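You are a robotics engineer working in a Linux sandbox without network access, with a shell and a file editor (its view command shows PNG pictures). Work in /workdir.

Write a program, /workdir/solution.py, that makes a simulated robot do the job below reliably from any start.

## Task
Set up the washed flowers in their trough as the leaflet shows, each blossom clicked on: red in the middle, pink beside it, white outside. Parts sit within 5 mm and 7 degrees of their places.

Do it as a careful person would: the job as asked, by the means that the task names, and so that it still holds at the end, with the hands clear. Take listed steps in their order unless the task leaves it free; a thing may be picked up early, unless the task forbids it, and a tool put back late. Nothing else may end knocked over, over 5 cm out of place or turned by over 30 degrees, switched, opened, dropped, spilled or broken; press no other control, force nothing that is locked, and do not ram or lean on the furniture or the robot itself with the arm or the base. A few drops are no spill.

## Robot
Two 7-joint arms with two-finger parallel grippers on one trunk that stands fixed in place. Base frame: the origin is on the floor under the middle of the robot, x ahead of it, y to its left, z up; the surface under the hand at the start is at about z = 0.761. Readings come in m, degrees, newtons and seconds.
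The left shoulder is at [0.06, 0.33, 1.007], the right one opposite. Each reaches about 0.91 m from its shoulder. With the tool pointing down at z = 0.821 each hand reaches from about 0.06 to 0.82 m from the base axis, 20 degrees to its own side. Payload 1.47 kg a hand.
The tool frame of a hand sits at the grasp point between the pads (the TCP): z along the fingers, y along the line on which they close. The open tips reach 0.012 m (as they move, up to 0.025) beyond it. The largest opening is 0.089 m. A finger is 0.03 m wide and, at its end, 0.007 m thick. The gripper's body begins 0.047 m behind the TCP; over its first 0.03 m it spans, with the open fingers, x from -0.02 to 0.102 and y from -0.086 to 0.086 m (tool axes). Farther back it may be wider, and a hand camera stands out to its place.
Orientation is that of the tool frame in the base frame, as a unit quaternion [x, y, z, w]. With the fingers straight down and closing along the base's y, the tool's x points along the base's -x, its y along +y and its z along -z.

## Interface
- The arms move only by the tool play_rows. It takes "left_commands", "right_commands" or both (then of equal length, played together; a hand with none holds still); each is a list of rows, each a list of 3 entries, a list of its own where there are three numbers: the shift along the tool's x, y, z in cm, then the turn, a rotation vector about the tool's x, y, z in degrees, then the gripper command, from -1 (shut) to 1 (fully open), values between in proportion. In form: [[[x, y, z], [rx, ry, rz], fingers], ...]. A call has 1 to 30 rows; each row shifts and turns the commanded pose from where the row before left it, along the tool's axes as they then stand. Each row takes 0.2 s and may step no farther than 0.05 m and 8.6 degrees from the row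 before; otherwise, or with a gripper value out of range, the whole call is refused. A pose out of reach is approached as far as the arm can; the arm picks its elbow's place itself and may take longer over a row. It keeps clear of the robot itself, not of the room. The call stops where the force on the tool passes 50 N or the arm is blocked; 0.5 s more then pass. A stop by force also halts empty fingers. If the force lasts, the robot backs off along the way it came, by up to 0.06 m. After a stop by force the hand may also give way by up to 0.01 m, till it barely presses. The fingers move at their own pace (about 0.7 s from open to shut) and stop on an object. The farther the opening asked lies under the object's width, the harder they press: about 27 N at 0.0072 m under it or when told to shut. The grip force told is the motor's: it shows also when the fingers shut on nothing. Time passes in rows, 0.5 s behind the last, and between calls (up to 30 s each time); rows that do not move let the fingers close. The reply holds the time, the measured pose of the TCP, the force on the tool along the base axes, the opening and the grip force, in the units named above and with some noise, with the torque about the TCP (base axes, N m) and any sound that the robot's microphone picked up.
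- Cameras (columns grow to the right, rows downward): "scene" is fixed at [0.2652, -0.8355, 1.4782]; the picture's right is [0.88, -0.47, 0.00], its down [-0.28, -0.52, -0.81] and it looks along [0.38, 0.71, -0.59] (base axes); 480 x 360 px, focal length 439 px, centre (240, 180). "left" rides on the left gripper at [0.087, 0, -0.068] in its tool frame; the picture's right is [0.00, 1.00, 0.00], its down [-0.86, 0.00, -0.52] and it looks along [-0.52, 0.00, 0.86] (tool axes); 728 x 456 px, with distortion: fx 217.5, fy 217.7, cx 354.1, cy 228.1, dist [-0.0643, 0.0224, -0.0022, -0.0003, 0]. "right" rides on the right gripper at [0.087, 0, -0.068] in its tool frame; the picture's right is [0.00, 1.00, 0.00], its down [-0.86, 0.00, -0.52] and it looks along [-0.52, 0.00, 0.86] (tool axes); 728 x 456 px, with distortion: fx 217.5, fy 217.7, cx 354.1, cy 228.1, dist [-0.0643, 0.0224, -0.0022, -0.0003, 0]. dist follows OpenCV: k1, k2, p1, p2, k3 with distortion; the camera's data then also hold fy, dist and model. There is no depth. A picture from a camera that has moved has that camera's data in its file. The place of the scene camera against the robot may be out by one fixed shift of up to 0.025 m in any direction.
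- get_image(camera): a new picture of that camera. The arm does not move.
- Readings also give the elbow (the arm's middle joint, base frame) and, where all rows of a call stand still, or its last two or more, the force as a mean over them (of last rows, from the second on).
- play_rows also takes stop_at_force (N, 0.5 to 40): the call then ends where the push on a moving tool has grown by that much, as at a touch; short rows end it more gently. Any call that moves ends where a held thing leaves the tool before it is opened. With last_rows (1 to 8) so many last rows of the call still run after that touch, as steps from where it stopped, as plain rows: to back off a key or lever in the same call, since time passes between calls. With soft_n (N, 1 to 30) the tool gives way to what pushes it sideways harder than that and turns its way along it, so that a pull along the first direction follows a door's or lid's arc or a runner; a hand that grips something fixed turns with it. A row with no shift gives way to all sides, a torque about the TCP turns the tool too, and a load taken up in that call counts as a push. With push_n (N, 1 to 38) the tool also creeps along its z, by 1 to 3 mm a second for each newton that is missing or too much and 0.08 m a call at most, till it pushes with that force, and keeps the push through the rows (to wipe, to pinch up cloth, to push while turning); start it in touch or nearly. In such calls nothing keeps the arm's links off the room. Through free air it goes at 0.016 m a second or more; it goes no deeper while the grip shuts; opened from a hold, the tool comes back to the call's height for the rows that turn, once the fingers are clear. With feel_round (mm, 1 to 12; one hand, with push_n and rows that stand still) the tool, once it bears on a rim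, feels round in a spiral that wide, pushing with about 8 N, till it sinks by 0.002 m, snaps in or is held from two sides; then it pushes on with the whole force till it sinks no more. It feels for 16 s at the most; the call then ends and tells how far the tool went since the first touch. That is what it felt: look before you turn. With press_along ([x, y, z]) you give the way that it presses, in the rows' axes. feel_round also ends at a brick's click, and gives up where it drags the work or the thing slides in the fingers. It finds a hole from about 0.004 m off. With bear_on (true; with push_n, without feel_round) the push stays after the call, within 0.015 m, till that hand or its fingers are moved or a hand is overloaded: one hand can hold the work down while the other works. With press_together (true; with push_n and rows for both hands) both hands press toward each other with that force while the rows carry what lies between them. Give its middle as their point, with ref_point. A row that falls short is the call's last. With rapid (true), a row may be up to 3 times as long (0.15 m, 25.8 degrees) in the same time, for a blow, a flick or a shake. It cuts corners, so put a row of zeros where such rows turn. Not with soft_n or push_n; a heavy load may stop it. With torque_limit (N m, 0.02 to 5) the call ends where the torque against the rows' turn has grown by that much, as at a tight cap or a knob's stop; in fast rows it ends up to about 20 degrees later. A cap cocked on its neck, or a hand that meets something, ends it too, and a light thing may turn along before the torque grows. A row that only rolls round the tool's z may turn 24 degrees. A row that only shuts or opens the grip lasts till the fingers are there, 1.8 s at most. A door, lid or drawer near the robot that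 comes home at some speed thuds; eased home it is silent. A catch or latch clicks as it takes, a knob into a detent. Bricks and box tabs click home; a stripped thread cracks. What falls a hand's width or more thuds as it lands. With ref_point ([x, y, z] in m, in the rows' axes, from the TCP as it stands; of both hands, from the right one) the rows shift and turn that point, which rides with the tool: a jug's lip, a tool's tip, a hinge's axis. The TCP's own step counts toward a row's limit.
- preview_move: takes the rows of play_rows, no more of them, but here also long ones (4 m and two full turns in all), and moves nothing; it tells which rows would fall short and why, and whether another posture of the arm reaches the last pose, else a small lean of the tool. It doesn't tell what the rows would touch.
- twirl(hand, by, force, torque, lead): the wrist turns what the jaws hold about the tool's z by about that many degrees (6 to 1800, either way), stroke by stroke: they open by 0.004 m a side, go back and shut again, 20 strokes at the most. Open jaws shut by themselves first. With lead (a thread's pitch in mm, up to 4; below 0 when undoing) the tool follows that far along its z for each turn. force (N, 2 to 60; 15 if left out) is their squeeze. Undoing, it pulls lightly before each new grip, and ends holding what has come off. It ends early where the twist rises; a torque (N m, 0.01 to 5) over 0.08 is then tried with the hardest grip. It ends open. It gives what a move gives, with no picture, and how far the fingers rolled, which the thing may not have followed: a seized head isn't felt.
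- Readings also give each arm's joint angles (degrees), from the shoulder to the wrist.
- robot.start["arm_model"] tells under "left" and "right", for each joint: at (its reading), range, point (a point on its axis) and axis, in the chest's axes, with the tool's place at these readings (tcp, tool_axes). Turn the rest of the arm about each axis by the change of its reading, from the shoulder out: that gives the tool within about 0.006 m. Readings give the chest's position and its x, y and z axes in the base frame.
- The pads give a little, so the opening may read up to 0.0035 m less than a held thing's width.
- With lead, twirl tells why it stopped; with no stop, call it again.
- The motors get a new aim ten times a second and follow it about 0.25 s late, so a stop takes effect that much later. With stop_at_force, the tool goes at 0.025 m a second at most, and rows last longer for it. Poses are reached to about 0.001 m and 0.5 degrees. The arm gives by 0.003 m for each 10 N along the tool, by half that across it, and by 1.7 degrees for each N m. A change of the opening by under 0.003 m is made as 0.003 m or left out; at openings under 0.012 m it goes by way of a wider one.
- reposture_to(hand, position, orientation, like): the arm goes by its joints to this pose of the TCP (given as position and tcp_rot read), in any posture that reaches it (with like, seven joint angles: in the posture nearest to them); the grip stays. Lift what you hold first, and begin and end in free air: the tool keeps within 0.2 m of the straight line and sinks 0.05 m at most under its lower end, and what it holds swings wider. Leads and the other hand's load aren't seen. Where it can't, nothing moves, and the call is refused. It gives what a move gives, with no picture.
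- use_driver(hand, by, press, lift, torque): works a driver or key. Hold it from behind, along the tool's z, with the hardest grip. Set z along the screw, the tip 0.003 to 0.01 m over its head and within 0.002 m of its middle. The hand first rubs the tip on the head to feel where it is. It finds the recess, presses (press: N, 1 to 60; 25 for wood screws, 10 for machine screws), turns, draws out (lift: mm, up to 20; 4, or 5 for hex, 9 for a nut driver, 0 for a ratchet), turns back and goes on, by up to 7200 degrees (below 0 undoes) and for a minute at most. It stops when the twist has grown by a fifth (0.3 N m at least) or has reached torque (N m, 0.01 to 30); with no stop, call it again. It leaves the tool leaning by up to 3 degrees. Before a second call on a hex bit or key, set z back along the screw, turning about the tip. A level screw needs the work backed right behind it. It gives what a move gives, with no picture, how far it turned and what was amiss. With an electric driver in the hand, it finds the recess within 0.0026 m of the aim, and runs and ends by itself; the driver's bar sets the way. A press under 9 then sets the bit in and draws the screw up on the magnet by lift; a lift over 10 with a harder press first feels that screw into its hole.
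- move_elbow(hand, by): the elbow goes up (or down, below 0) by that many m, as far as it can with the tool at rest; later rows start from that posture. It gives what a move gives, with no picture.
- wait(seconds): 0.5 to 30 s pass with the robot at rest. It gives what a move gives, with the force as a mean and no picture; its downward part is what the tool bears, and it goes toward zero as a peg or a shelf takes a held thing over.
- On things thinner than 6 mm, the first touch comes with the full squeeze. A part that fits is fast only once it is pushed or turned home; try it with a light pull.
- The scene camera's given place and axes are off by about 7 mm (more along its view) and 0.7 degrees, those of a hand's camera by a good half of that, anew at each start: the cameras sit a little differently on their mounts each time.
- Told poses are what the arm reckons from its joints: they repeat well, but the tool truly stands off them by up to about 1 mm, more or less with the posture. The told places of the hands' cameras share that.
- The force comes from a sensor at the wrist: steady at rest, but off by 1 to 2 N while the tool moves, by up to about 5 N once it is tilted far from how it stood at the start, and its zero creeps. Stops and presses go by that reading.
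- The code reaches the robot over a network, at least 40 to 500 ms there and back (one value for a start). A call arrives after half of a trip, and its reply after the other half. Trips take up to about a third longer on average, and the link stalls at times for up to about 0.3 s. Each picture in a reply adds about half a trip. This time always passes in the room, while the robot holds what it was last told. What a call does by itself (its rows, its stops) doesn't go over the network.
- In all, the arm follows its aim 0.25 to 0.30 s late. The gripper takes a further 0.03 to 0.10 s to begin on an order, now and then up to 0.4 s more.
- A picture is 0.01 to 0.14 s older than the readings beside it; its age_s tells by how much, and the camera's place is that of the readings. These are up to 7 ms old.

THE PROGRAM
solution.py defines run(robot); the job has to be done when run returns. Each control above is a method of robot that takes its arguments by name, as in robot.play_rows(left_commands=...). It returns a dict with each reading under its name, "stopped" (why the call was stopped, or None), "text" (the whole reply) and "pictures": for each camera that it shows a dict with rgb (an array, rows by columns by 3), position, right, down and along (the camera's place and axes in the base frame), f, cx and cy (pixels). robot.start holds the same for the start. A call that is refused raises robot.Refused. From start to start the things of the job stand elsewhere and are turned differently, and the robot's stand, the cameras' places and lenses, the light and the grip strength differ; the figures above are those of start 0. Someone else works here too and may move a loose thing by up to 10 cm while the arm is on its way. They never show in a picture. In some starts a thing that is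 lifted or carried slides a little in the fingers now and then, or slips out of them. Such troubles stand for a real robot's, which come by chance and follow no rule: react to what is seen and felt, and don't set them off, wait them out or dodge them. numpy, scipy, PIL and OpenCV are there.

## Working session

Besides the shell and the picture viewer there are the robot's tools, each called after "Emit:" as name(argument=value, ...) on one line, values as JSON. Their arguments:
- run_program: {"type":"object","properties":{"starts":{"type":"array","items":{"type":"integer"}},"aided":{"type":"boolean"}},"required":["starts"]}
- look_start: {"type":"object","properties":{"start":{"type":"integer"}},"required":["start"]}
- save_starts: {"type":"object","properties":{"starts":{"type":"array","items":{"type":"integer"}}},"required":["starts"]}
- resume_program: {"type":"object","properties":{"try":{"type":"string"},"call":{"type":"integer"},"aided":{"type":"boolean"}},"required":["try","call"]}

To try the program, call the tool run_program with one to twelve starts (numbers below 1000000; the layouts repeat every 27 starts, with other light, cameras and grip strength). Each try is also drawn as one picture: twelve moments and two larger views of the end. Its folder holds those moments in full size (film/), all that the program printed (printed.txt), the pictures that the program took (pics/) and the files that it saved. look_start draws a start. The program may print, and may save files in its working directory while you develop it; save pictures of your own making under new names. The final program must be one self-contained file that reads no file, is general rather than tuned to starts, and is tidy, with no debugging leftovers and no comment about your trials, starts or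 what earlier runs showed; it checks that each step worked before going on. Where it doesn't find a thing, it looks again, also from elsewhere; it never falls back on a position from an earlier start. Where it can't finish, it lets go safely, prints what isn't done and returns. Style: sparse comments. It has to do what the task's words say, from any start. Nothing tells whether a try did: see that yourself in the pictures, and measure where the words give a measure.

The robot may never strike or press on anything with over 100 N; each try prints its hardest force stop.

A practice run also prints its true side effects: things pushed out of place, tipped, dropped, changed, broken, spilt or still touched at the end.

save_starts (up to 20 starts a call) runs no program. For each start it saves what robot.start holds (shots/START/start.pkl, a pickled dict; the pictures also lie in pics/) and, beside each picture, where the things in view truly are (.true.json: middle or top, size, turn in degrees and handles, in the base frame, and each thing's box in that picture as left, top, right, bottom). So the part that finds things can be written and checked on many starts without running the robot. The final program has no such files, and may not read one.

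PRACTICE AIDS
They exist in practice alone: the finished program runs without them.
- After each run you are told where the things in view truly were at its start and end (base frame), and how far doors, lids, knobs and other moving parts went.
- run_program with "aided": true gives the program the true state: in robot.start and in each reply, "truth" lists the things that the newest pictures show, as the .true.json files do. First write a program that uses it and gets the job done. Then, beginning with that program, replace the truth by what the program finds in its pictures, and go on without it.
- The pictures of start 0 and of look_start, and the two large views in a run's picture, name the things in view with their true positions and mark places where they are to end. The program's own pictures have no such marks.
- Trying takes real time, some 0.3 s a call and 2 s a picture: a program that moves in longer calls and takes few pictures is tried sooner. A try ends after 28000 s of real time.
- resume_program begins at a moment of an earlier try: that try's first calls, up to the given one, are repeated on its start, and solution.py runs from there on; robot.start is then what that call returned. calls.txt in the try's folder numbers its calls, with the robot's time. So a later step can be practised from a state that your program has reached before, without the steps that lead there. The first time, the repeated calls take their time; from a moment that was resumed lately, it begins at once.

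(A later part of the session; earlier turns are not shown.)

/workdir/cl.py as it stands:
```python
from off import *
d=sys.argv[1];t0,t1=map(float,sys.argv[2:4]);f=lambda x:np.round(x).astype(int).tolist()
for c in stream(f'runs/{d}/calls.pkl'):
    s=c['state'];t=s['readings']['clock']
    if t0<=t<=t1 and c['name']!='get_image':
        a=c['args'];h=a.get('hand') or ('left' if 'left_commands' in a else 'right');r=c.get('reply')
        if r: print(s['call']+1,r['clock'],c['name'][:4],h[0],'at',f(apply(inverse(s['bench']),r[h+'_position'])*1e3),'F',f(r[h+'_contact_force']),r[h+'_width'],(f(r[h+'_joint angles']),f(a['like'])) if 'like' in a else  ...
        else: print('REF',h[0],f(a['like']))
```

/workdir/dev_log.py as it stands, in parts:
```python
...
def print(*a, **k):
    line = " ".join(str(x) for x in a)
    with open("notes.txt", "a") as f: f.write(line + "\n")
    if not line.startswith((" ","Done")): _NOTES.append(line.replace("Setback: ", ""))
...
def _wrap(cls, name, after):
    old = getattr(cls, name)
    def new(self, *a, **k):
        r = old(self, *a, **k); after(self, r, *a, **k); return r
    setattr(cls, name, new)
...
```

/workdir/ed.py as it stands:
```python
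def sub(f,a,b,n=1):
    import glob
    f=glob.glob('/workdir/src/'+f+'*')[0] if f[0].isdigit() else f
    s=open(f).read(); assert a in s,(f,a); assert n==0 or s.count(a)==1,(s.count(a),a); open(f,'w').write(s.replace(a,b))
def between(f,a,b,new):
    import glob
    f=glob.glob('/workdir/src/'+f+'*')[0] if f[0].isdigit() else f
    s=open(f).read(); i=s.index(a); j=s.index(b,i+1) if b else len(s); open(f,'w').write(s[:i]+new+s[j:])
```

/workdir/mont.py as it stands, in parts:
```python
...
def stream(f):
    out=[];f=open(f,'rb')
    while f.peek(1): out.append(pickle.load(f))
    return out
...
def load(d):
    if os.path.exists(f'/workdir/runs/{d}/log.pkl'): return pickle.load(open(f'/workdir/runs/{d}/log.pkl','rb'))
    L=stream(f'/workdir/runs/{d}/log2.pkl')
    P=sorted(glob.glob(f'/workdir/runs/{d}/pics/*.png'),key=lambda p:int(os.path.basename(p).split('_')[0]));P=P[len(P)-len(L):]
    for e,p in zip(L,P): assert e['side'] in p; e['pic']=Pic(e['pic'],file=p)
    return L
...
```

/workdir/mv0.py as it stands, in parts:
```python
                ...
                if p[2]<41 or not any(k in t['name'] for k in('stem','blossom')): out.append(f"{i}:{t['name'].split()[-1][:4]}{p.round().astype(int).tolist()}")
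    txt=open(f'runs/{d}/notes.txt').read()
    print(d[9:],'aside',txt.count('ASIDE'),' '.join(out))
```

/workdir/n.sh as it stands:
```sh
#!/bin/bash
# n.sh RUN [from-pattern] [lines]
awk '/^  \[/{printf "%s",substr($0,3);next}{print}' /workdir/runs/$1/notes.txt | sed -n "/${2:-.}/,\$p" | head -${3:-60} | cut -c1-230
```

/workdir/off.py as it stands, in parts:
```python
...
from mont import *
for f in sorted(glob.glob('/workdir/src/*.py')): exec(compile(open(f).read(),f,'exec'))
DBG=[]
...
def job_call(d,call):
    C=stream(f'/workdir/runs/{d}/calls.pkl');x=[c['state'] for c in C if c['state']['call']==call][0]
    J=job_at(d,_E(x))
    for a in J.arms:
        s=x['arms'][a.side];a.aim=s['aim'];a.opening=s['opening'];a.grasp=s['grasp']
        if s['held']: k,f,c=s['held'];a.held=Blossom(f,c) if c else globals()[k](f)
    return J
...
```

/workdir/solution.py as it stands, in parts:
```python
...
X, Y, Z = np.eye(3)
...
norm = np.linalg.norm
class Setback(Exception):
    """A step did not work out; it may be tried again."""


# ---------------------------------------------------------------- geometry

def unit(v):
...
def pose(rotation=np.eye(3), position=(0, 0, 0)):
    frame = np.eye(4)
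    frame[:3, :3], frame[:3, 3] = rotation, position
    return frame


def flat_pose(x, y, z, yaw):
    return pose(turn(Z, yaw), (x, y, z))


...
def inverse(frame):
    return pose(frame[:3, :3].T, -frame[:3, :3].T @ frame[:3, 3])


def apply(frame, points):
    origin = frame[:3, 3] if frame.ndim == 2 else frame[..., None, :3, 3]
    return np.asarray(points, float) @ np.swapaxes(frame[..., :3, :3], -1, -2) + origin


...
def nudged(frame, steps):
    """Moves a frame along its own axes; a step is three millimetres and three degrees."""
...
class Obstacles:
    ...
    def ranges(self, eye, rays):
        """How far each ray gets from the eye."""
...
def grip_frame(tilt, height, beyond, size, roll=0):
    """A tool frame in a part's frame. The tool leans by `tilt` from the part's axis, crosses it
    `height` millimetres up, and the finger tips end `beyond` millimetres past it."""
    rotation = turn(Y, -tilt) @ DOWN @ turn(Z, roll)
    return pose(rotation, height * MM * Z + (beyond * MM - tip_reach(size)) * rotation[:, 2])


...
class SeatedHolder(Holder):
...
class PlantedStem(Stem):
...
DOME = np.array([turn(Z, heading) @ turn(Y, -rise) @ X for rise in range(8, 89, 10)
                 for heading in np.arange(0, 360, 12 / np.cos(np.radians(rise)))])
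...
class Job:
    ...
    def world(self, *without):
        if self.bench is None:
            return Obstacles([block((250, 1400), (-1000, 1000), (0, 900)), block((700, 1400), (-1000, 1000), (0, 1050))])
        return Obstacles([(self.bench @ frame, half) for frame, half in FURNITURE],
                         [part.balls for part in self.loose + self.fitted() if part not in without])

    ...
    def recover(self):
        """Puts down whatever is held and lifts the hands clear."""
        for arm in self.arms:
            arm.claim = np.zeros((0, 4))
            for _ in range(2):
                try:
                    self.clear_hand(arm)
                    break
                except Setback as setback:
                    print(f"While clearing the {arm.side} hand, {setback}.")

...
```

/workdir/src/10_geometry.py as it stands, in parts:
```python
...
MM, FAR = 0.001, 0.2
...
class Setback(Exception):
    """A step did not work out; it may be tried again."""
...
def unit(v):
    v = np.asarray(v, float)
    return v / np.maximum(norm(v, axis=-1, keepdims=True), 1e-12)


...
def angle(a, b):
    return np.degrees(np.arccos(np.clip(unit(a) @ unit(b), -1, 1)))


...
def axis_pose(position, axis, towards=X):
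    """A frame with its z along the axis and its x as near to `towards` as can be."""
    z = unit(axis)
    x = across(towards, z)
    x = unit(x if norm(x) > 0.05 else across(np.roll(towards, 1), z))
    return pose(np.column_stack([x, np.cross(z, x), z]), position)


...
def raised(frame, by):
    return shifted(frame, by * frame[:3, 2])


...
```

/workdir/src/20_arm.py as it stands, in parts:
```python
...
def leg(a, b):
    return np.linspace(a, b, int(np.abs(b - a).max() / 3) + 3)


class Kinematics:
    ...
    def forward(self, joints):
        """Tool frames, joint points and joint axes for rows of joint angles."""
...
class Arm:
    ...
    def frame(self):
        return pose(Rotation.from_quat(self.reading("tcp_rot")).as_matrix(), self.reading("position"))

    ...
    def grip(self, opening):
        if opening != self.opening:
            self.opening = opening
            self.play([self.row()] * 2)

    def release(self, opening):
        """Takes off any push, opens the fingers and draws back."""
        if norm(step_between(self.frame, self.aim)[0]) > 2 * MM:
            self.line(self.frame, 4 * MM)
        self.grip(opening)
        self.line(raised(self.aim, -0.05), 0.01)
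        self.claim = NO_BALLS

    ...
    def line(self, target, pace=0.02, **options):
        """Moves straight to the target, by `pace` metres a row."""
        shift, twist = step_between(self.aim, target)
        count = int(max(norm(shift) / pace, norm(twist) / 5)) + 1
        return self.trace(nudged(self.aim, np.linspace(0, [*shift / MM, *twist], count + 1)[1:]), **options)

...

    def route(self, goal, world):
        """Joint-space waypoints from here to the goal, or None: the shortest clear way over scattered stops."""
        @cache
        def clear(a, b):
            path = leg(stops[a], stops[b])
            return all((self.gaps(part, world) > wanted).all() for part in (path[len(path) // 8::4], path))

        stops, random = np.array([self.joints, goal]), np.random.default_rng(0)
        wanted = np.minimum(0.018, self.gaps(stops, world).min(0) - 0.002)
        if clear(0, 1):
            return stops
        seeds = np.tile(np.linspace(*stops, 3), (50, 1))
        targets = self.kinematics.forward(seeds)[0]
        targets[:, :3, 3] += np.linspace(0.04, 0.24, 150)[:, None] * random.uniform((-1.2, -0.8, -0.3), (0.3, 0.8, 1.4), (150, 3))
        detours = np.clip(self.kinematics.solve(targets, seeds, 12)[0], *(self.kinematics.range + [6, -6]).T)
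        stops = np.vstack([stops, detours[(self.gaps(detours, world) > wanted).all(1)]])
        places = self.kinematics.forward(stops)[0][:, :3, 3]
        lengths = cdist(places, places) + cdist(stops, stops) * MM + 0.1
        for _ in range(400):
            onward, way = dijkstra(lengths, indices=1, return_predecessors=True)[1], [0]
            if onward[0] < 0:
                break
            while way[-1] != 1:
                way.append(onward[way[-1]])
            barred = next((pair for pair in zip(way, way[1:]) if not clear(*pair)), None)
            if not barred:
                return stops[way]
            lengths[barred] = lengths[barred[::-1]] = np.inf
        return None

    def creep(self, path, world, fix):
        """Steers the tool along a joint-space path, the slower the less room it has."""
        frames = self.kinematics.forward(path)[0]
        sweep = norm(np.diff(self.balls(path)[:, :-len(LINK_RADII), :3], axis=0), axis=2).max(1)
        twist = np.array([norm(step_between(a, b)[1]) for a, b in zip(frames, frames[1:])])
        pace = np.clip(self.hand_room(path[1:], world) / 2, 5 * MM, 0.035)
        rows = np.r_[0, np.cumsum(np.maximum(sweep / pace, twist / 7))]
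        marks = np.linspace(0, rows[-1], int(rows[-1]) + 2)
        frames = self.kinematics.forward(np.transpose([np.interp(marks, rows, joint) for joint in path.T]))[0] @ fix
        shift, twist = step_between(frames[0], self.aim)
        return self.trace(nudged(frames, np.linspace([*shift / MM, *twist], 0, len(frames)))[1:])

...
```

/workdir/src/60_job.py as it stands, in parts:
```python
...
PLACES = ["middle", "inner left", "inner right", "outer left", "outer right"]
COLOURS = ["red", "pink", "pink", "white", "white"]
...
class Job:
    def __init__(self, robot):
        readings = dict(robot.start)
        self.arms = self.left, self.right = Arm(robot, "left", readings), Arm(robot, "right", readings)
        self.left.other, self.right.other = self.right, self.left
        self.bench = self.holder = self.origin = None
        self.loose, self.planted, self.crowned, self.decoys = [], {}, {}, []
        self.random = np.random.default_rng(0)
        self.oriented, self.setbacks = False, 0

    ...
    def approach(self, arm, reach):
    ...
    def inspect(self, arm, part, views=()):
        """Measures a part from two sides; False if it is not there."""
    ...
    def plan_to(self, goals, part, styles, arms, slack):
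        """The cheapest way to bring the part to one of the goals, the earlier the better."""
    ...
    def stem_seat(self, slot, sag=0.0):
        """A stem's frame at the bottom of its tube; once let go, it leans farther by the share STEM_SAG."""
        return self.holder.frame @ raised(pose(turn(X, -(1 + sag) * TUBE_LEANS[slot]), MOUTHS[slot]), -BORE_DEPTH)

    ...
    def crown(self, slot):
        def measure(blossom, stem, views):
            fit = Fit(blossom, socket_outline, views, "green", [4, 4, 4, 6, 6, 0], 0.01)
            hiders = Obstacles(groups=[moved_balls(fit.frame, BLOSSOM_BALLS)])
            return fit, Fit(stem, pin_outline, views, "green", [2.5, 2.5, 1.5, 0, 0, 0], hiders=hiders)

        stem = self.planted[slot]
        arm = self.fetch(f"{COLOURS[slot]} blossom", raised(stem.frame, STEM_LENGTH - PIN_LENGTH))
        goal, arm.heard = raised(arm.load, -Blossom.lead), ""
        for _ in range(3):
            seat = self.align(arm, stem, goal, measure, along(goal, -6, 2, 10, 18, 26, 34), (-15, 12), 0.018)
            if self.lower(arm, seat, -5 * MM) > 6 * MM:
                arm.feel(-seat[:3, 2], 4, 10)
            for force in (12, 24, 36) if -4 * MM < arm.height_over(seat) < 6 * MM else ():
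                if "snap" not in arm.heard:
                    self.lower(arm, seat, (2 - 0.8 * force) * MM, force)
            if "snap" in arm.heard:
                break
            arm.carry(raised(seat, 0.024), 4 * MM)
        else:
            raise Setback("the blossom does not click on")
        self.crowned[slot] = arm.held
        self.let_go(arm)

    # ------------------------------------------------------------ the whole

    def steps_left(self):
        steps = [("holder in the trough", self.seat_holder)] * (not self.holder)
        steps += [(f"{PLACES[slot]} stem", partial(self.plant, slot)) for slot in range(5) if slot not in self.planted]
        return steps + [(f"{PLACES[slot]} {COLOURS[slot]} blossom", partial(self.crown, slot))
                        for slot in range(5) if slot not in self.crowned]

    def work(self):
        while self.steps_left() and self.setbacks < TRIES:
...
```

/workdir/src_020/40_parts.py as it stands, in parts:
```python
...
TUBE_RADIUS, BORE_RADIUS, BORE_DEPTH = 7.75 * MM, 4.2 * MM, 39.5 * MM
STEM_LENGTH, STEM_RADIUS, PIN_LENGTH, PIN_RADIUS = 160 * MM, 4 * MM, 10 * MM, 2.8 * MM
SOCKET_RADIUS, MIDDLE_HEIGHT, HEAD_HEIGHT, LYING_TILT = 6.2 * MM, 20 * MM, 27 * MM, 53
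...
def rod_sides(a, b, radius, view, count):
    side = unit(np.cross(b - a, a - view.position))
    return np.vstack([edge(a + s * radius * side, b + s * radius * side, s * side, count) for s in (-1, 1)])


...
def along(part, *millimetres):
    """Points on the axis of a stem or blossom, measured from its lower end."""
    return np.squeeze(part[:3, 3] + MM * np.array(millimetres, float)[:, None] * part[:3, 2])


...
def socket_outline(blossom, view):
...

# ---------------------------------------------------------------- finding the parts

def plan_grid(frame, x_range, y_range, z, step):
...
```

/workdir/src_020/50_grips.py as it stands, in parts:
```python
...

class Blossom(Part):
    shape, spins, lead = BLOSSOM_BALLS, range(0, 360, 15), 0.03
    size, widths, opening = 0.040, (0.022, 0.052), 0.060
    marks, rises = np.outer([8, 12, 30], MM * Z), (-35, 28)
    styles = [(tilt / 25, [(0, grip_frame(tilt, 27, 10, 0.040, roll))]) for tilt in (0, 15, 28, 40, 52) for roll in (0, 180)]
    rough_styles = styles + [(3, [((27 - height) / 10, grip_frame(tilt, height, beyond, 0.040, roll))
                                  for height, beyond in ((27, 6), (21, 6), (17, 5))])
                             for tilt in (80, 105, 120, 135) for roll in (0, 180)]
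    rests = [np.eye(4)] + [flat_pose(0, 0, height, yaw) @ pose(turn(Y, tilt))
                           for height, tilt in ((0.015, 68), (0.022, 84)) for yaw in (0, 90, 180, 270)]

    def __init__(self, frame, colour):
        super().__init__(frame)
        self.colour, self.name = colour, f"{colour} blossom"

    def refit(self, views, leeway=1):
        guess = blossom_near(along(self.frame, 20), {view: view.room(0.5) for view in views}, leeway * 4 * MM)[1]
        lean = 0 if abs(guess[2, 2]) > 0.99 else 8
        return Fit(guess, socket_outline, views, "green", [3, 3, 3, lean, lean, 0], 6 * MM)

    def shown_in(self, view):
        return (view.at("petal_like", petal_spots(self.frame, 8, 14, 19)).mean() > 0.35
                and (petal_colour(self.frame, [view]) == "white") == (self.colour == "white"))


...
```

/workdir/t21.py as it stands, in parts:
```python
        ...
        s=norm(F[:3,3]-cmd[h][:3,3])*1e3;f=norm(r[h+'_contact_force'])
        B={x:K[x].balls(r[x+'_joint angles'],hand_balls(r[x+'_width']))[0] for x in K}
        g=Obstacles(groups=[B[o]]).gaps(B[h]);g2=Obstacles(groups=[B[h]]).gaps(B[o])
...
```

```bash
cd /workdir && cat > e.py <<'EOF'
from ed import *
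sub('40','''# ---------------------------------------------------------------- finding the parts
''','''def flower_outline(stem, view):
    return np.vstack([rod_sides(*along(stem, 45, 68), STEM_RADIUS, view, 9), socket_outline(raised(stem, SHOULDER), view)])


# ---------------------------------------------------------------- finding the parts
''')
sub('40','STEM_LENGTH, STEM_RADIUS, PIN_LENGTH, PIN_RADIUS = 160 * MM, 4 * MM, 10 * MM, 2.8 * MM','STEM_LENGTH, STEM_RADIUS, SHOULDER, PIN_RADIUS = 160 * MM, 4 * MM, 150 * MM, 2.8 * MM')
sub('60','raised(stem.frame, STEM_LENGTH - PIN_LENGTH)','raised(stem.frame, SHOULDER)')
sub('50','''class Blossom(Part):''','''class CrownedStem(PlantedStem):
    outline = flower_outline


class Blossom(Part):''')
sub('60','''    # ------------------------------------------------------------ the whole
''','''    def straighten(self):
        """The middle flower has play in its tube; if it leans, the fingers close on it where it should stand."""
        stem = self.planted[0] = CrownedStem(self.stem_seat(0))
        blossom = self.crowned[0]
        for _ in range(4):
            if not self.inspect(self.arms[self.setbacks % 2], stem):
                raise Setback("the middle flower was not seen clearly")
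            self.straight = angle(stem.frame[:3, 2], Z) < 1.2
            if self.straight:
                return
            upright = axis_pose(along(stem.frame, 20), Z, unit(np.cross(stem.frame[:3, 2], Z)))
            blossom.frame, blossom.spins = raised(upright, SHOULDER - 20 * MM), (0, 180)
            plan = self.plan_to([blossom.frame], blossom, blossom.styles, self.arms, 1.5)
            if plan.part:
                self.approach(plan.arm, plan.pick)
                plan.arm.grip(blossom.opening)
                if plan.arm.line(plan.pick.tool, 3 * MM, stop_at_force=3):
                    plan.arm.grip(0)
                plan.arm.release(blossom.opening)
        raise Setback("the middle flower leans")

    # ------------------------------------------------------------ the whole
''')
sub('60','''        return steps + [(f"{PLACES[slot]} {COLOURS[slot]} blossom", partial(self.crown, slot))
                        for slot in range(5) if slot not in self.crowned]
''','''        steps += [(f"{PLACES[slot]} {COLOURS[slot]} blossom", partial(self.crown, slot))
                  for slot in range(5) if slot not in self.crowned]
        return steps + [("middle flower upright", self.straighten)] * (not self.straight)
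''')
sub('60','self.oriented, self.setbacks = False, 0','self.oriented, self.straight, self.setbacks = False, False, 0')
EOF
python e.py; grep -n PIN_LENGTH src/*; ls *.py | tr '\n' ' '; tail -3 runs/020_start146/calls.txt | cut -c1-200; ./n.sh 020_start146 . 2000 | tail -8;  ./n.sh 020_start168 . 2000 | tail -8; tail -5 runs/020_start168/calls.txt | cut -c1-200
```

```text
cl.py dev_log.py e.py ed.py exp1.py exp2.py exp3.py fv.py mont.py mv.py mv0.py off.py ortho0.py probe.py solution.py t1.py t10.py t11.py t12.py t13.py t14.py t15.py t16.py t17.py t18.py t19.py t2.py t20.py t21.py t22.py t23.py t24.py t25.py t26.py t27.py t28.py t29.py t3.py t30.py t4.py t5.py t6.py t7.py t8.py t9.py t_all.py t_ba.py t_det.py t_dim.py t_f.py t_reach.py t_st.py t_st2.py tr.py up.py 446 988.7 s reposture_to
447 989.5 s play_rows
448 990.4 s play_rows
  fit104 socket [1.2 1.0 2.6 -1.3 0.9 -0.0] 0.79 118,119
  fit105 pin [-0.3 -1.9 1.0 0.0 -0.0 0.0] 0.81 118,119
  stop r 967.2 touch  0.0447
  lower 4.9
  stop r 969.6 None snap 0.0447
  lower 2.6 12
Done: outer right white blossom.
The flowers are set up.
[152l 1135][153l 1145]  fit127 socket [0.6 0.3 -0.4 -1.0 2.3 0.0] 0.98 152,153
  fit128 pin [-2.6 -2.4 0.1 0.0 -0.0 0.0] 0.91 152,153
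  stop r 1150.7 touch  0.0459
  lower 3.5
  stop r 1152.9 None snap 0.0459
  lower 1.1 12
Done: outer right white blossom.
The flowers are set up.
569 1165.1 s reposture_to
570 1166.3 s play_rows
571 1169.0 s reposture_to
572 1169.9 s play_rows
573 1170.7 s play_rows
```

```bash
cd /workdir && cat > res.py <<'EOF'
# res.py RUN CALL [RUN CALL ...]: builds solution.py that restores the job's state at that call
import sys,glob,pickle,base64
from mont import stream
S=[]
for d,call in zip(sys.argv[1::2],sys.argv[2::2]):
    S.append([c['state'] for c in stream(f'runs/{d}/calls.pkl') if c['state']['call']==int(call)][0])
src=''.join(open(f).read() for f in sorted(glob.glob('src/*.py')))+open('dev_log.py').read()
src+=f'''
import base64 as _b
_S=_pickle.loads(_b.b64decode({base64.b64encode(pickle.dumps(S))!r}))
def _restore(J, r, robot):
    x=min(_S,key=lambda s:abs(s['readings']['clock']-robot.start['clock'])+100*norm(np.subtract(s['readings']['left_position'],robot.start['left_position'])))
    J.bench=x['bench'];J.oriented=True;J.holder=None if x['holder'] is None else SeatedHolder(x['holder'])
    J.loose=[(Blossom(f,c) if c else globals()[k](f)) for k,f,c in x['loose']];J.planted={{k:PlantedStem(f) for k,f in x['planted'].items()}};J.crowned={{k:Blossom(f[1],COLOURS[k]) for k,f in x['crowned'].items()}}
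    for a in J.arms:
        s=x['arms'][a.side];a.lens_fix=s['lens_fix'];a.tint=s['tint'];a.mounts=list(s['mounts']);a.opening=s['opening']
_wrap(Job,"__init__",_restore)
'''
open('solution.py','w').write(src)
EOF
python res.py 020_start146 441 020_start168 567; sed -n 436,443p runs/020_start146/calls.txt; python cl.py 020_start146 965 990 | cut -c1-100; python cl.py 020_start168 1150 1170 | cut -c1-100
```

```text
436 962.1 s play_rows
437 963.6 s play_rows
438 967.2 s play_rows
439 969.6 s play_rows
440 970.8 s play_rows
441 972.0 s play_rows
442 973.6 s play_rows
443 979.4 s play_rows
439 969.6 play r at [1, -135, 197] F [0, -4, 11] 0.0447   snap
440 970.8 play r at [1, -134, 197] F [1, 1, 1] 0.0447   
441 972.0 play r at [0, -135, 196] F [0, 1, 0] 0.0603   
442 973.6 play r at [-6, -166, 235] F [0, 1, 0] 0.0603   
443 979.4 play l at [-58, 157, 288] F [1, 0, 1] 0.0597   
444 981.9 repo l at [-246, 366, 275] F [1, 0, 1] 0.0597 ([18, -24, -24, 126, -10, 76, -132], [18, -2
445 983.4 play r at [-26, -198, 249] F [1, 1, 0] 0.0603   
446 988.7 repo r at [-330, -430, 275] F [0, 0, -1] 0.0603 ([-9, -22, -2, 127, -1, 75, -140], [-10, -
447 989.5 play l at [-246, 366, 275] F [1, 0, 1] 0.0597   
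448 990.4 play r at [-330, -430, 275] F [0, 0, -1] 0.0603   
564 1152.9 play r at [1, -128, 200] F [-1, -3, 11] 0.0459   snap
565 1154.1 play r at [0, -128, 200] F [-1, 1, 2] 0.0459   
566 1155.3 play r at [0, -128, 199] F [0, 1, 0] 0.0605   
567 1157.9 play r at [2, -144, 245] F [0, 1, -1] 0.0605   
568 1162.0 play l at [-84, 192, 250] F [0, 0, 0] 0.0605   
569 1165.1 repo l at [-233, 332, 263] F [1, 0, 0] 0.0605 ([-8, -22, -2, 127, -1, 75, -140], [-8, -22
570 1166.3 play r at [-10, -195, 255] F [0, 1, 0] 0.0605   
571 1169.0 repo r at [-202, -468, 263] F [0, 1, 0] 0.0605 ([-10, -22, -1, 127, 0, 75, -141], [-10, -
572 1169.9 play l at [-233, 332, 263] F [0, 0, 0] 0.0605   
573 1170.7 play r at [-202, -468, 263] F [0, 1, 0] 0.0605   
```

```bash
cd /workdir && python res.py 020_start146 442 020_start168 567 && python -c "import solution"
```

```text
(no output)
```

Emit:
resume_program(try="020_start146", call=442, aided=true)

```text
start 146: the program ran to its end; ended at 1033 s after 24 calls; force stops 0; side effects: none; picture: runs/021_start146/film.png
truly, at the start (base frame, m): stem holder middle [0.601, -0.017, 0.803], turned 133.0 degrees; leafy stem middle [0.757, 0.373, 0.773], turned 32.0 degrees; leafy stem middle [0.652, 0.192, 0.778], turned -179.0 degrees; leafy stem middle [0.501, 0.333, 0.776], turned 160.0 degrees; leafy stem middle [0.556, 0.418, 0.775], turned 6.0 degrees; leafy stem middle [0.592, 0.273, 0.778], turned 5.0 degrees; white blossom middle [0.735, -0.186, 0.784], turned -84.0 degrees; pink blossom middle [0.55, -0.169, 0.784], turned 111.0 degrees; red blossom middle [0.746, -0.29, 0.784], turned 111.0 degrees; pink blossom middle [0.726, -0.106, 0.784], turned -84.0 degrees; white blossom middle [0.6, -0.284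, 0.784], turned -44.0 degrees; flower board middle [0.645, 0.056, 0.776], turned -84.0 degrees; flower trough middle [0.704, 0.063, 0.788], turned -84.0 degrees
truly, at the end (base frame, m): stem holder middle [0.705, 0.064, 0.809], turned 96.0 degrees; leafy stem middle [0.714, -0.022, 0.863], turned 20.0 degrees; leafy stem middle [0.71, 0.02, 0.877], turned 102.0 degrees; leafy stem middle [0.701, 0.108, 0.877], turned 80.0 degrees; leafy stem middle [0.705, 0.064, 0.887], turned 65.0 degrees; leafy stem middle [0.697, 0.149, 0.863], turned 113.0 degrees; white blossom middle [0.718, -0.058, 0.944], turned -66.0 degrees; pink blossom middle [0.699, 0.128, 0.964], turned -154.0 degrees; red blossom middle [0.705, 0.064, 0.977], turned 80.0 degrees; pink blossom middle [0.711, 0.0, 0.964], turned -77.0 degrees; white blossom middle [0.694, 0.186, 0.944], turned 80.0 degrees
The flowers are set up.
real 40 cpu 4 views 4 MB 125
```

Emit:
resume_program(try="020_start168", call=567, aided=true)

```text
start 168: the program ran to its end; ended at 1219 s after 23 calls; force stops 0; side effects: none; picture: runs/022_start168/film.png
truly, at the start (base frame, m): stem holder middle [0.497, 0.059, 0.814], turned 86.0 degrees; leafy stem middle [0.643, 0.198, 0.789], turned -144.0 degrees; leafy stem middle [0.513, 0.249, 0.789], turned -113.0 degrees; leafy stem middle [0.731, 0.254, 0.784], turned -65.0 degrees; leafy stem middle [0.627, 0.256, 0.808], turned -63.0 degrees; leafy stem middle [0.54, 0.35, 0.789], turned -17.0 degrees; white blossom middle [0.566, -0.133, 0.795], turned 36.0 degrees; pink blossom middle [0.463, -0.121, 0.795], turned 9.0 degrees; red blossom middle [0.577, -0.295, 0.795], turned -136.0 degrees; pink blossom middle [0.643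, -0.073, 0.795], turned 95.0 degrees; white blossom middle [0.465, -0.244, 0.795], turned 122.0 degrees; flower trough middle [0.64, 0.06, 0.799], turned -93.0 degrees; flower board middle [0.58, 0.062, 0.787], turned -93.0 degrees; flower leaflet middle [0.816, -0.322, 0.901], turned -90.0 degrees
truly, at the end (base frame, m): stem holder middle [0.639, 0.06, 0.82], turned 87.0 degrees; leafy stem middle [0.639, 0.061, 0.898], turned 31.0 degrees; leafy stem middle [0.644, 0.146, 0.874], turned 104.0 degrees; leafy stem middle [0.637, 0.016, 0.888], turned 12.0 degrees; leafy stem middle [0.635, -0.025, 0.874], turned -52.0 degrees; leafy stem middle [0.641, 0.105, 0.888], turned 95.0 degrees; white blossom middle [0.646, 0.183, 0.955], turned 45.0 degrees; pink blossom middle [0.636, -0.004, 0.975], turned 172.0 degrees; red blossom middle [0.639, 0.061, 0.988], turned 178.0 degrees; pink blossom middle [0.642, 0.125, 0.975], turned -30.0 degrees; white blossom middle [0.634, -0.062, 0.955], turned 138.0 degrees; flower leaflet middle [0.816, -0.322, 0.901], turned -90.0 degrees; flower board middle [0.58, 0.062, 0.787], turned -93.0 degrees
The flowers are set up.
real 51 cpu 4 views 4 MB 125
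```

```bash
cd /workdir && ./n.sh 021_start146; ./n.sh 022_start168; python cl.py 021_start146 0 2000 | cut -c1-80 | sed -n 5,14p; python - <<'EOF'
from off import *
for d in('021_start146','022_start168'):
    print([round(angle(f['frame'][:3,2],Z),2) for f in pickle.load(open(f'runs/{d}/fits.pkl','rb'))])
EOF
python mont.py 021_start146 0 1 2 3
```

```text
[0l 976][1l 984]  fit0 flower [4.3 -0.1 2.8 0.5 1.2 0.0] 0.86 0,1
[2l 1010][3l 1017]  fit1 flower [-4.0 -1.3 0.1 -0.7 -1.0 -0.0] 0.78 2,3
Done: middle flower upright.
The flowers are set up.
[0l 1160][1l 1167]  fit0 flower [0.2 0.4 1.1 -1.6 0.4 0.0] 0.90 0,1
[2l 1198][3l 1205]  fit1 flower [-0.1 -2.0 -0.1 1.7 -0.3 0.0] 0.96 2,3
Done: middle flower upright.
The flowers are set up.
7 991.2 repo l at [-247, 365, 274] F [1, 0, 1] 0.0597 ([22, -25, -28, 126, -11, 
8 994.5 play r at [-16, -34, 270] F [0, 0, 0] 0.0603   
9 998.5 play r at [-1, -6, 233] F [0, 0, 0] 0.0603   
10 1000.2 play r at [-1, -6, 233] F [0, 0, 0] 0.0447   
11 1001.4 play r at [-1, -6, 233] F [0, 0, 0] 0.0597   
12 1003.2 play r at [-16, -35, 271] F [0, 0, 0] 0.0597   
13 1006.8 repo l at [-82, 195, 246] F [1, 0, 1] 0.0597 ([32, 3, -8, 120, -63, 56
14 1010.4 play l at [-87, 22, 186] F [1, 0, 1] 0.0597   
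16 1017.3 play l at [-94, -11, 176] F [1, 0, 1] 0.0597   
18 1020.1 play l at [-76, 131, 269] F [1, 0, 1] 0.0597   
[np.float64(1.32), np.float64(0.2)]
[np.float64(1.73), np.float64(0.03)]
```

View /workdir/v/a.png

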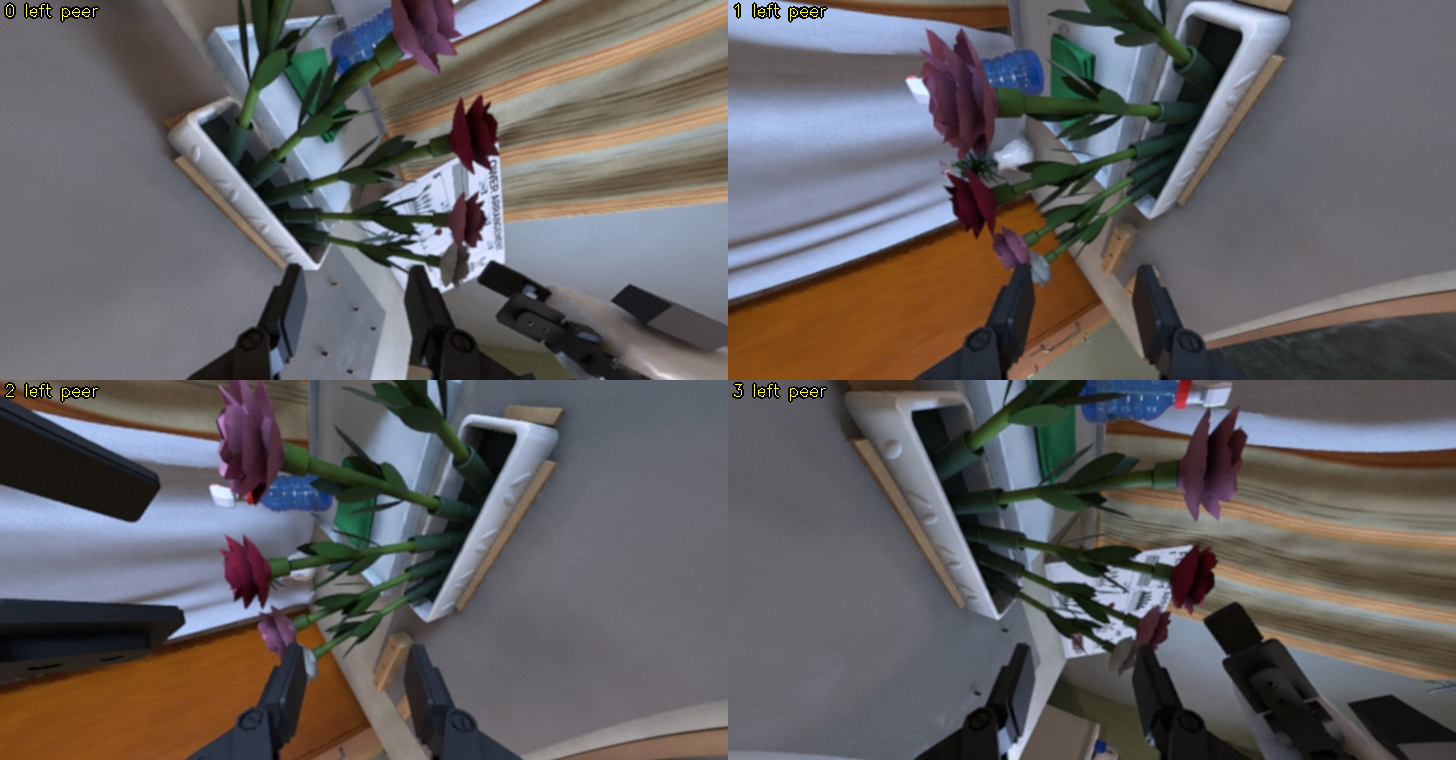

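```bash
cd /workdir && sed -i 's/angle(stem.frame\[:3, 2\], Z) < 1.2/angle(stem.frame[:3, 2], Z) < 0.9/' src/60_job.py && cat src/*.py > solution.py && cat > lint.py <<'EOF'
import ast,collections,re,builtins,symtable
src=open('solution.py').read();T=ast.parse(src)
loads=collections.Counter();defs=set()
for n in ast.walk(T):
    if isinstance(n,ast.Name):
        if isinstance(n.ctx,ast.Load): loads[n.id]+=1
        else: defs.add(n.id)
    elif isinstance(n,ast.Attribute):
        if isinstance(n.ctx,ast.Load): loads[n.attr]+=1
        else: defs.add(n.attr)
    elif isinstance(n,(ast.FunctionDef,ast.ClassDef)): defs.add(n.name)
    elif isinstance(n,ast.alias): defs.add(n.asname or n.name)
    elif isinstance(n,ast.Constant) and isinstance(n.value,str): loads[n.value]+=1
print('unused',[d for d in defs if not loads[d]])
for f in ast.walk(T):
    if isinstance(f,ast.FunctionDef):
        L={n.id for n in ast.walk(f) if isinstance(n,ast.Name) and isinstance(n.ctx,ast.Load)}
        S={n.id for n in ast.walk(f) if isinstance(n,ast.Name) and not isinstance(n.ctx,ast.Load)}|{a.arg for a in f.args.args}
        u=S-L-{'_','self'}
        if u: print(f.name,u)
import solution
def walk(t):
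    for s in t.get_symbols():
        if s.is_global() and s.is_referenced() and not hasattr(solution,s.get_name()) and not hasattr(builtins,s.get_name()): print('undefined',t.get_name(),s.get_name())
    for c in t.get_children(): walk(c)
walk(symtable.symtable(src,'s','exec'))
print('long',[(i+1,len(l)) for i,l in enumerate(src.split('\n')) if len(l)>130], len(src.split('\n')))
print([m.start() for m in re.finditer(r'\n\n\n\n',src)])
EOF
python lint.py
```

```text
unused []
undefined top x
undefined top y
undefined top z
undefined top lean
undefined top m
undefined top a
undefined top centre
undefined top half
undefined top peg
undefined top rise
undefined top heading
long [(1236, 132), (1240, 132), (1440, 131)] 1899
[]
```

```bash
cd /workdir && cat > t31.py <<'EOF'
from off import *
for d in sorted(glob.glob('runs/'+sys.argv[1]+'*')):
    xs=[];zs=[];T=0;Tout=0
    for c in stream(d+'/calls.pkl'):
        s=c['state'];a=c['args'];r=c.get('reply')
        if not r or c['name']=='get_image': continue
        h=a.get('hand') or ('left' if 'left_commands' in a else 'right');A=s['arms'][h]
        if not A['held']: continue
        F=[A['aim']]
        if 'like' in a: F.append(pose(Rotation.from_quat(a['orientation']).as_matrix(),a['position']))
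        else:
            for row in a[h+'_commands']: F.append(nudged(F[-1],[*np.multiply(row[0],10),*row[1]]))
        P=np.array([apply(inverse(s['bench']),along(f@A['grasp'],80 if A['held'][0]=='Stem' else 20)) for f in F])*1e3
        dt=r['clock']-s['readings']['clock'];T+=dt;Tout+=dt*(P[:,0]<-165).mean();xs.append(P[:,0].min());zs.append(P[:,2].max())
    print(d[5:],'held s',round(T),'near edge s',round(Tout,1),np.sort(xs)[:4].round(),np.sort(zs)[-3:].round())
EOF
python t31.py 020; sed -n '1236p;1240p;1440p' solution.py
```

```text
020_start137 held s 251 near edge s 3.3 [-201. -180. -180. -163.] [349. 391. 442.]
020_start146 held s 243 near edge s 14.5 [-286. -215. -211. -184.] [290. 357. 385.]
020_start155 held s 301 near edge s 11.4 [-268. -238. -192. -180.] [390. 394. 472.]
020_start157 held s 341 near edge s 20.4 [-263. -251. -229. -222.] [358. 374. 393.]
020_start159 held s 276 near edge s 7.2 [-181. -179. -176. -160.] [359. 414. 480.]
020_start160 held s 283 near edge s 6.3 [-237. -186. -168. -168.] [366. 366. 378.]
020_start163 held s 245 near edge s 6.6 [-297. -216. -182. -182.] [381. 423. 530.]
020_start165 held s 258 near edge s 3.6 [-174. -174. -153. -148.] [343. 358. 366.]
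020_start166 held s 289 near edge s 13.7 [-410. -254. -254. -219.] [340. 360. 513.]
020_start167 held s 252 near edge s 9.6 [-306. -300. -223. -183.] [411. 413. 447.]
020_start168 held s 266 near edge s 4.2 [-197. -179. -179. -164.] [332. 334. 387.]
020_start178 held s 248 near edge s 3.7 [-168. -168. -160. -156.] [339. 344. 380.]
    rough_styles = [(abs(tilt - 90) / 30, [(abs(height - 55) / 60 + (6 - beyond) / 3, grip_frame(tilt, height, beyond, 0.008, roll))
    dodges = [(abs(aside) / 6 + abs(skew) / 15, flat_pose(0, aside * MM, 0, skew)) for aside in (0, 3, -3) for skew in (0, 12, -12)]
            costs += 3 * np.maximum(0, np.abs(unit(across(DOME, axis)) @ unit(across(way, axis))) - 0.45) + 2 * (DOME @ way > 0.97)
```

```bash
cd /workdir && cat > e.py <<'EOF'
from ed import *
sub('20','''        for _ in range(400):
''','''        if self.held:  # a load is best carried low and well over the table
            drops = [min(1, world.ranges(place - 0.06 * X, -Z[None])[0]) for place in places]
            lengths += np.add.outer(drops, drops) / 2
        for _ in range(400):
''')
sub('50','''    rough_styles = [(abs(tilt - 90) / 30, [(abs(height - 55) / 60 + (6 - beyond) / 3, grip_frame(tilt, height, beyond, 0.008, roll))
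                                           for height in (55, 40, 25, 10, 0, 156, 163) for beyond in (6, 3)
                                           if height < 100 or tilt <= 90])
''','''    rough_styles = [(abs(tilt - 90) / 30,
                     [(abs(height - 55) / 60 + (6 - beyond) / 3, grip_frame(tilt, height, beyond, 0.008, roll))
                      for height in (55, 40, 25, 10, 0, 156, 163) for beyond in (6, 3) if height < 100 or tilt <= 90])
''')
sub('50','''flat_pose(0, aside * MM, 0, skew)) for aside''','''flat_pose(0, aside * MM, 0, skew))
              for aside''')
sub('60','''- 0.45) + 2 * (DOME @ way > 0.97)''','''- 0.45)
            costs += 2 * (DOME @ way > 0.97)''')
sub('10','''    """A step did not work out; it may be tried again."""
''','''    """A step did not work out; it may be tried again."""


SETBACKS = Setback, ValueError, IndexError  # the fits raise the latter two on pictures that show too little
''')
sub('60','except Setback as setback','except SETBACKS as setback',0)
EOF
python e.py; cat src/*.py > solution.py; python lint.py | grep -v "undefined top"; cat > t30.py <<'EOF'
from off import *
src=open('src_020/20_arm.py').read();i=src.index('    def route(');j=src.index('    def creep(')
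exec('class Old:\n'+src[i:j]);
res=[]
for d in sorted(glob.glob('runs/020*')):
    d=d[5:];C=stream(f'runs/{d}/calls.pkl')
    import re
    for call in map(int,re.findall(r'took .* call (\d+)',open(f'runs/{d}/notes.txt').read())):
        J=job_call(d,call);arm=[a for a in J.arms if a.held][0];s=arm.side
        nxt=next((c for c in C if c['state']['call']>call and c['name']=='get_image'),None)
        if not nxt or not nxt['state']['arms'][s]['held']: continue
        g=np.array(nxt['state']['readings'][s+'_joint angles']);w=J.world();row=[]
        J.left.readings[arm.other.side+'_joint angles']=[-10,-22,0,126,0,75,-141]
        for f in(Old.route,Arm.route):
            t=time.time();r=f(arm,g,w);t=time.time()-t
            if r is None: row+=[0,0,0,0,t];continue
            P=apply(inverse(J.bench),arm.kinematics.forward(np.vstack([leg(x,y) for x,y in zip(r,r[1:])]))[0][:,:3,3]);row+=[len(r),norm(np.diff(P,axis=0),axis=1).sum(),P[:,0].min(),P[:,2].max(),t]
        res.append(row)
res=np.array(res);print(len(res),[np.bincount(res[:,i].astype(int)) for i in(0,5)]);ok=(res[:,0]>2)&(res[:,5]>0);print(res[ok].mean(0),res[ok].max(0),res[ok].min(0));print([((res[:,i]<-.175)&(res[:,0]==2)).sum() for i in (2,7)],[(res[ok,i]<-.175).sum() for i in (2,7)])
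EOF
python t30.py
```

```text
unused []
long [] 1907
[]
132 [array([ 0,  0, 28, 72, 32]), array([ 4,  0, 28, 92,  7,  1])]
[ 3.28  0.39 -0.12  0.23  0.24  3.09  0.34 -0.1   0.21  0.48] [ 4.    0.79 -0.    0.39  1.    5.    0.67  0.    0.4   1.84] [ 3.    0.16 -0.25  0.14  0.02  3.    0.14 -0.18  0.14  0.17]
[np.int64(1), np.int64(1)] [np.int64(22), np.int64(5)]
```

```bash
cd /workdir && cat > e.py <<'EOF'
from ed import *
sub('20','''            lengths[barred] = lengths[barred[::-1]] = np.inf
''','''            lengths[barred] = lengths[barred[::-1]] = np.inf
            lengths[barred, :] += 0.05
''')
EOF
python e.py; python t30.py
```

```text
132 [array([ 0,  0, 28, 72, 32]), array([ 0,  0, 28, 97,  7])]
[ 3.31  0.4  -0.12  0.23  0.26  3.07  0.36 -0.1   0.22  0.48] [ 4.    0.82 -0.    0.39  1.06  4.    0.7   0.    0.4   1.76] [ 3.    0.16 -0.25  0.14  0.02  3.    0.14 -0.18  0.14  0.17]
[np.int64(1), np.int64(1)] [np.int64(23), np.int64(5)]
```

```bash
cd /workdir && cat src/*.py dev_log.py > solution.py && python -c "import solution" && rm -rf runs/013_* runs/015_start1[125]*
```

```text
(no output)
```

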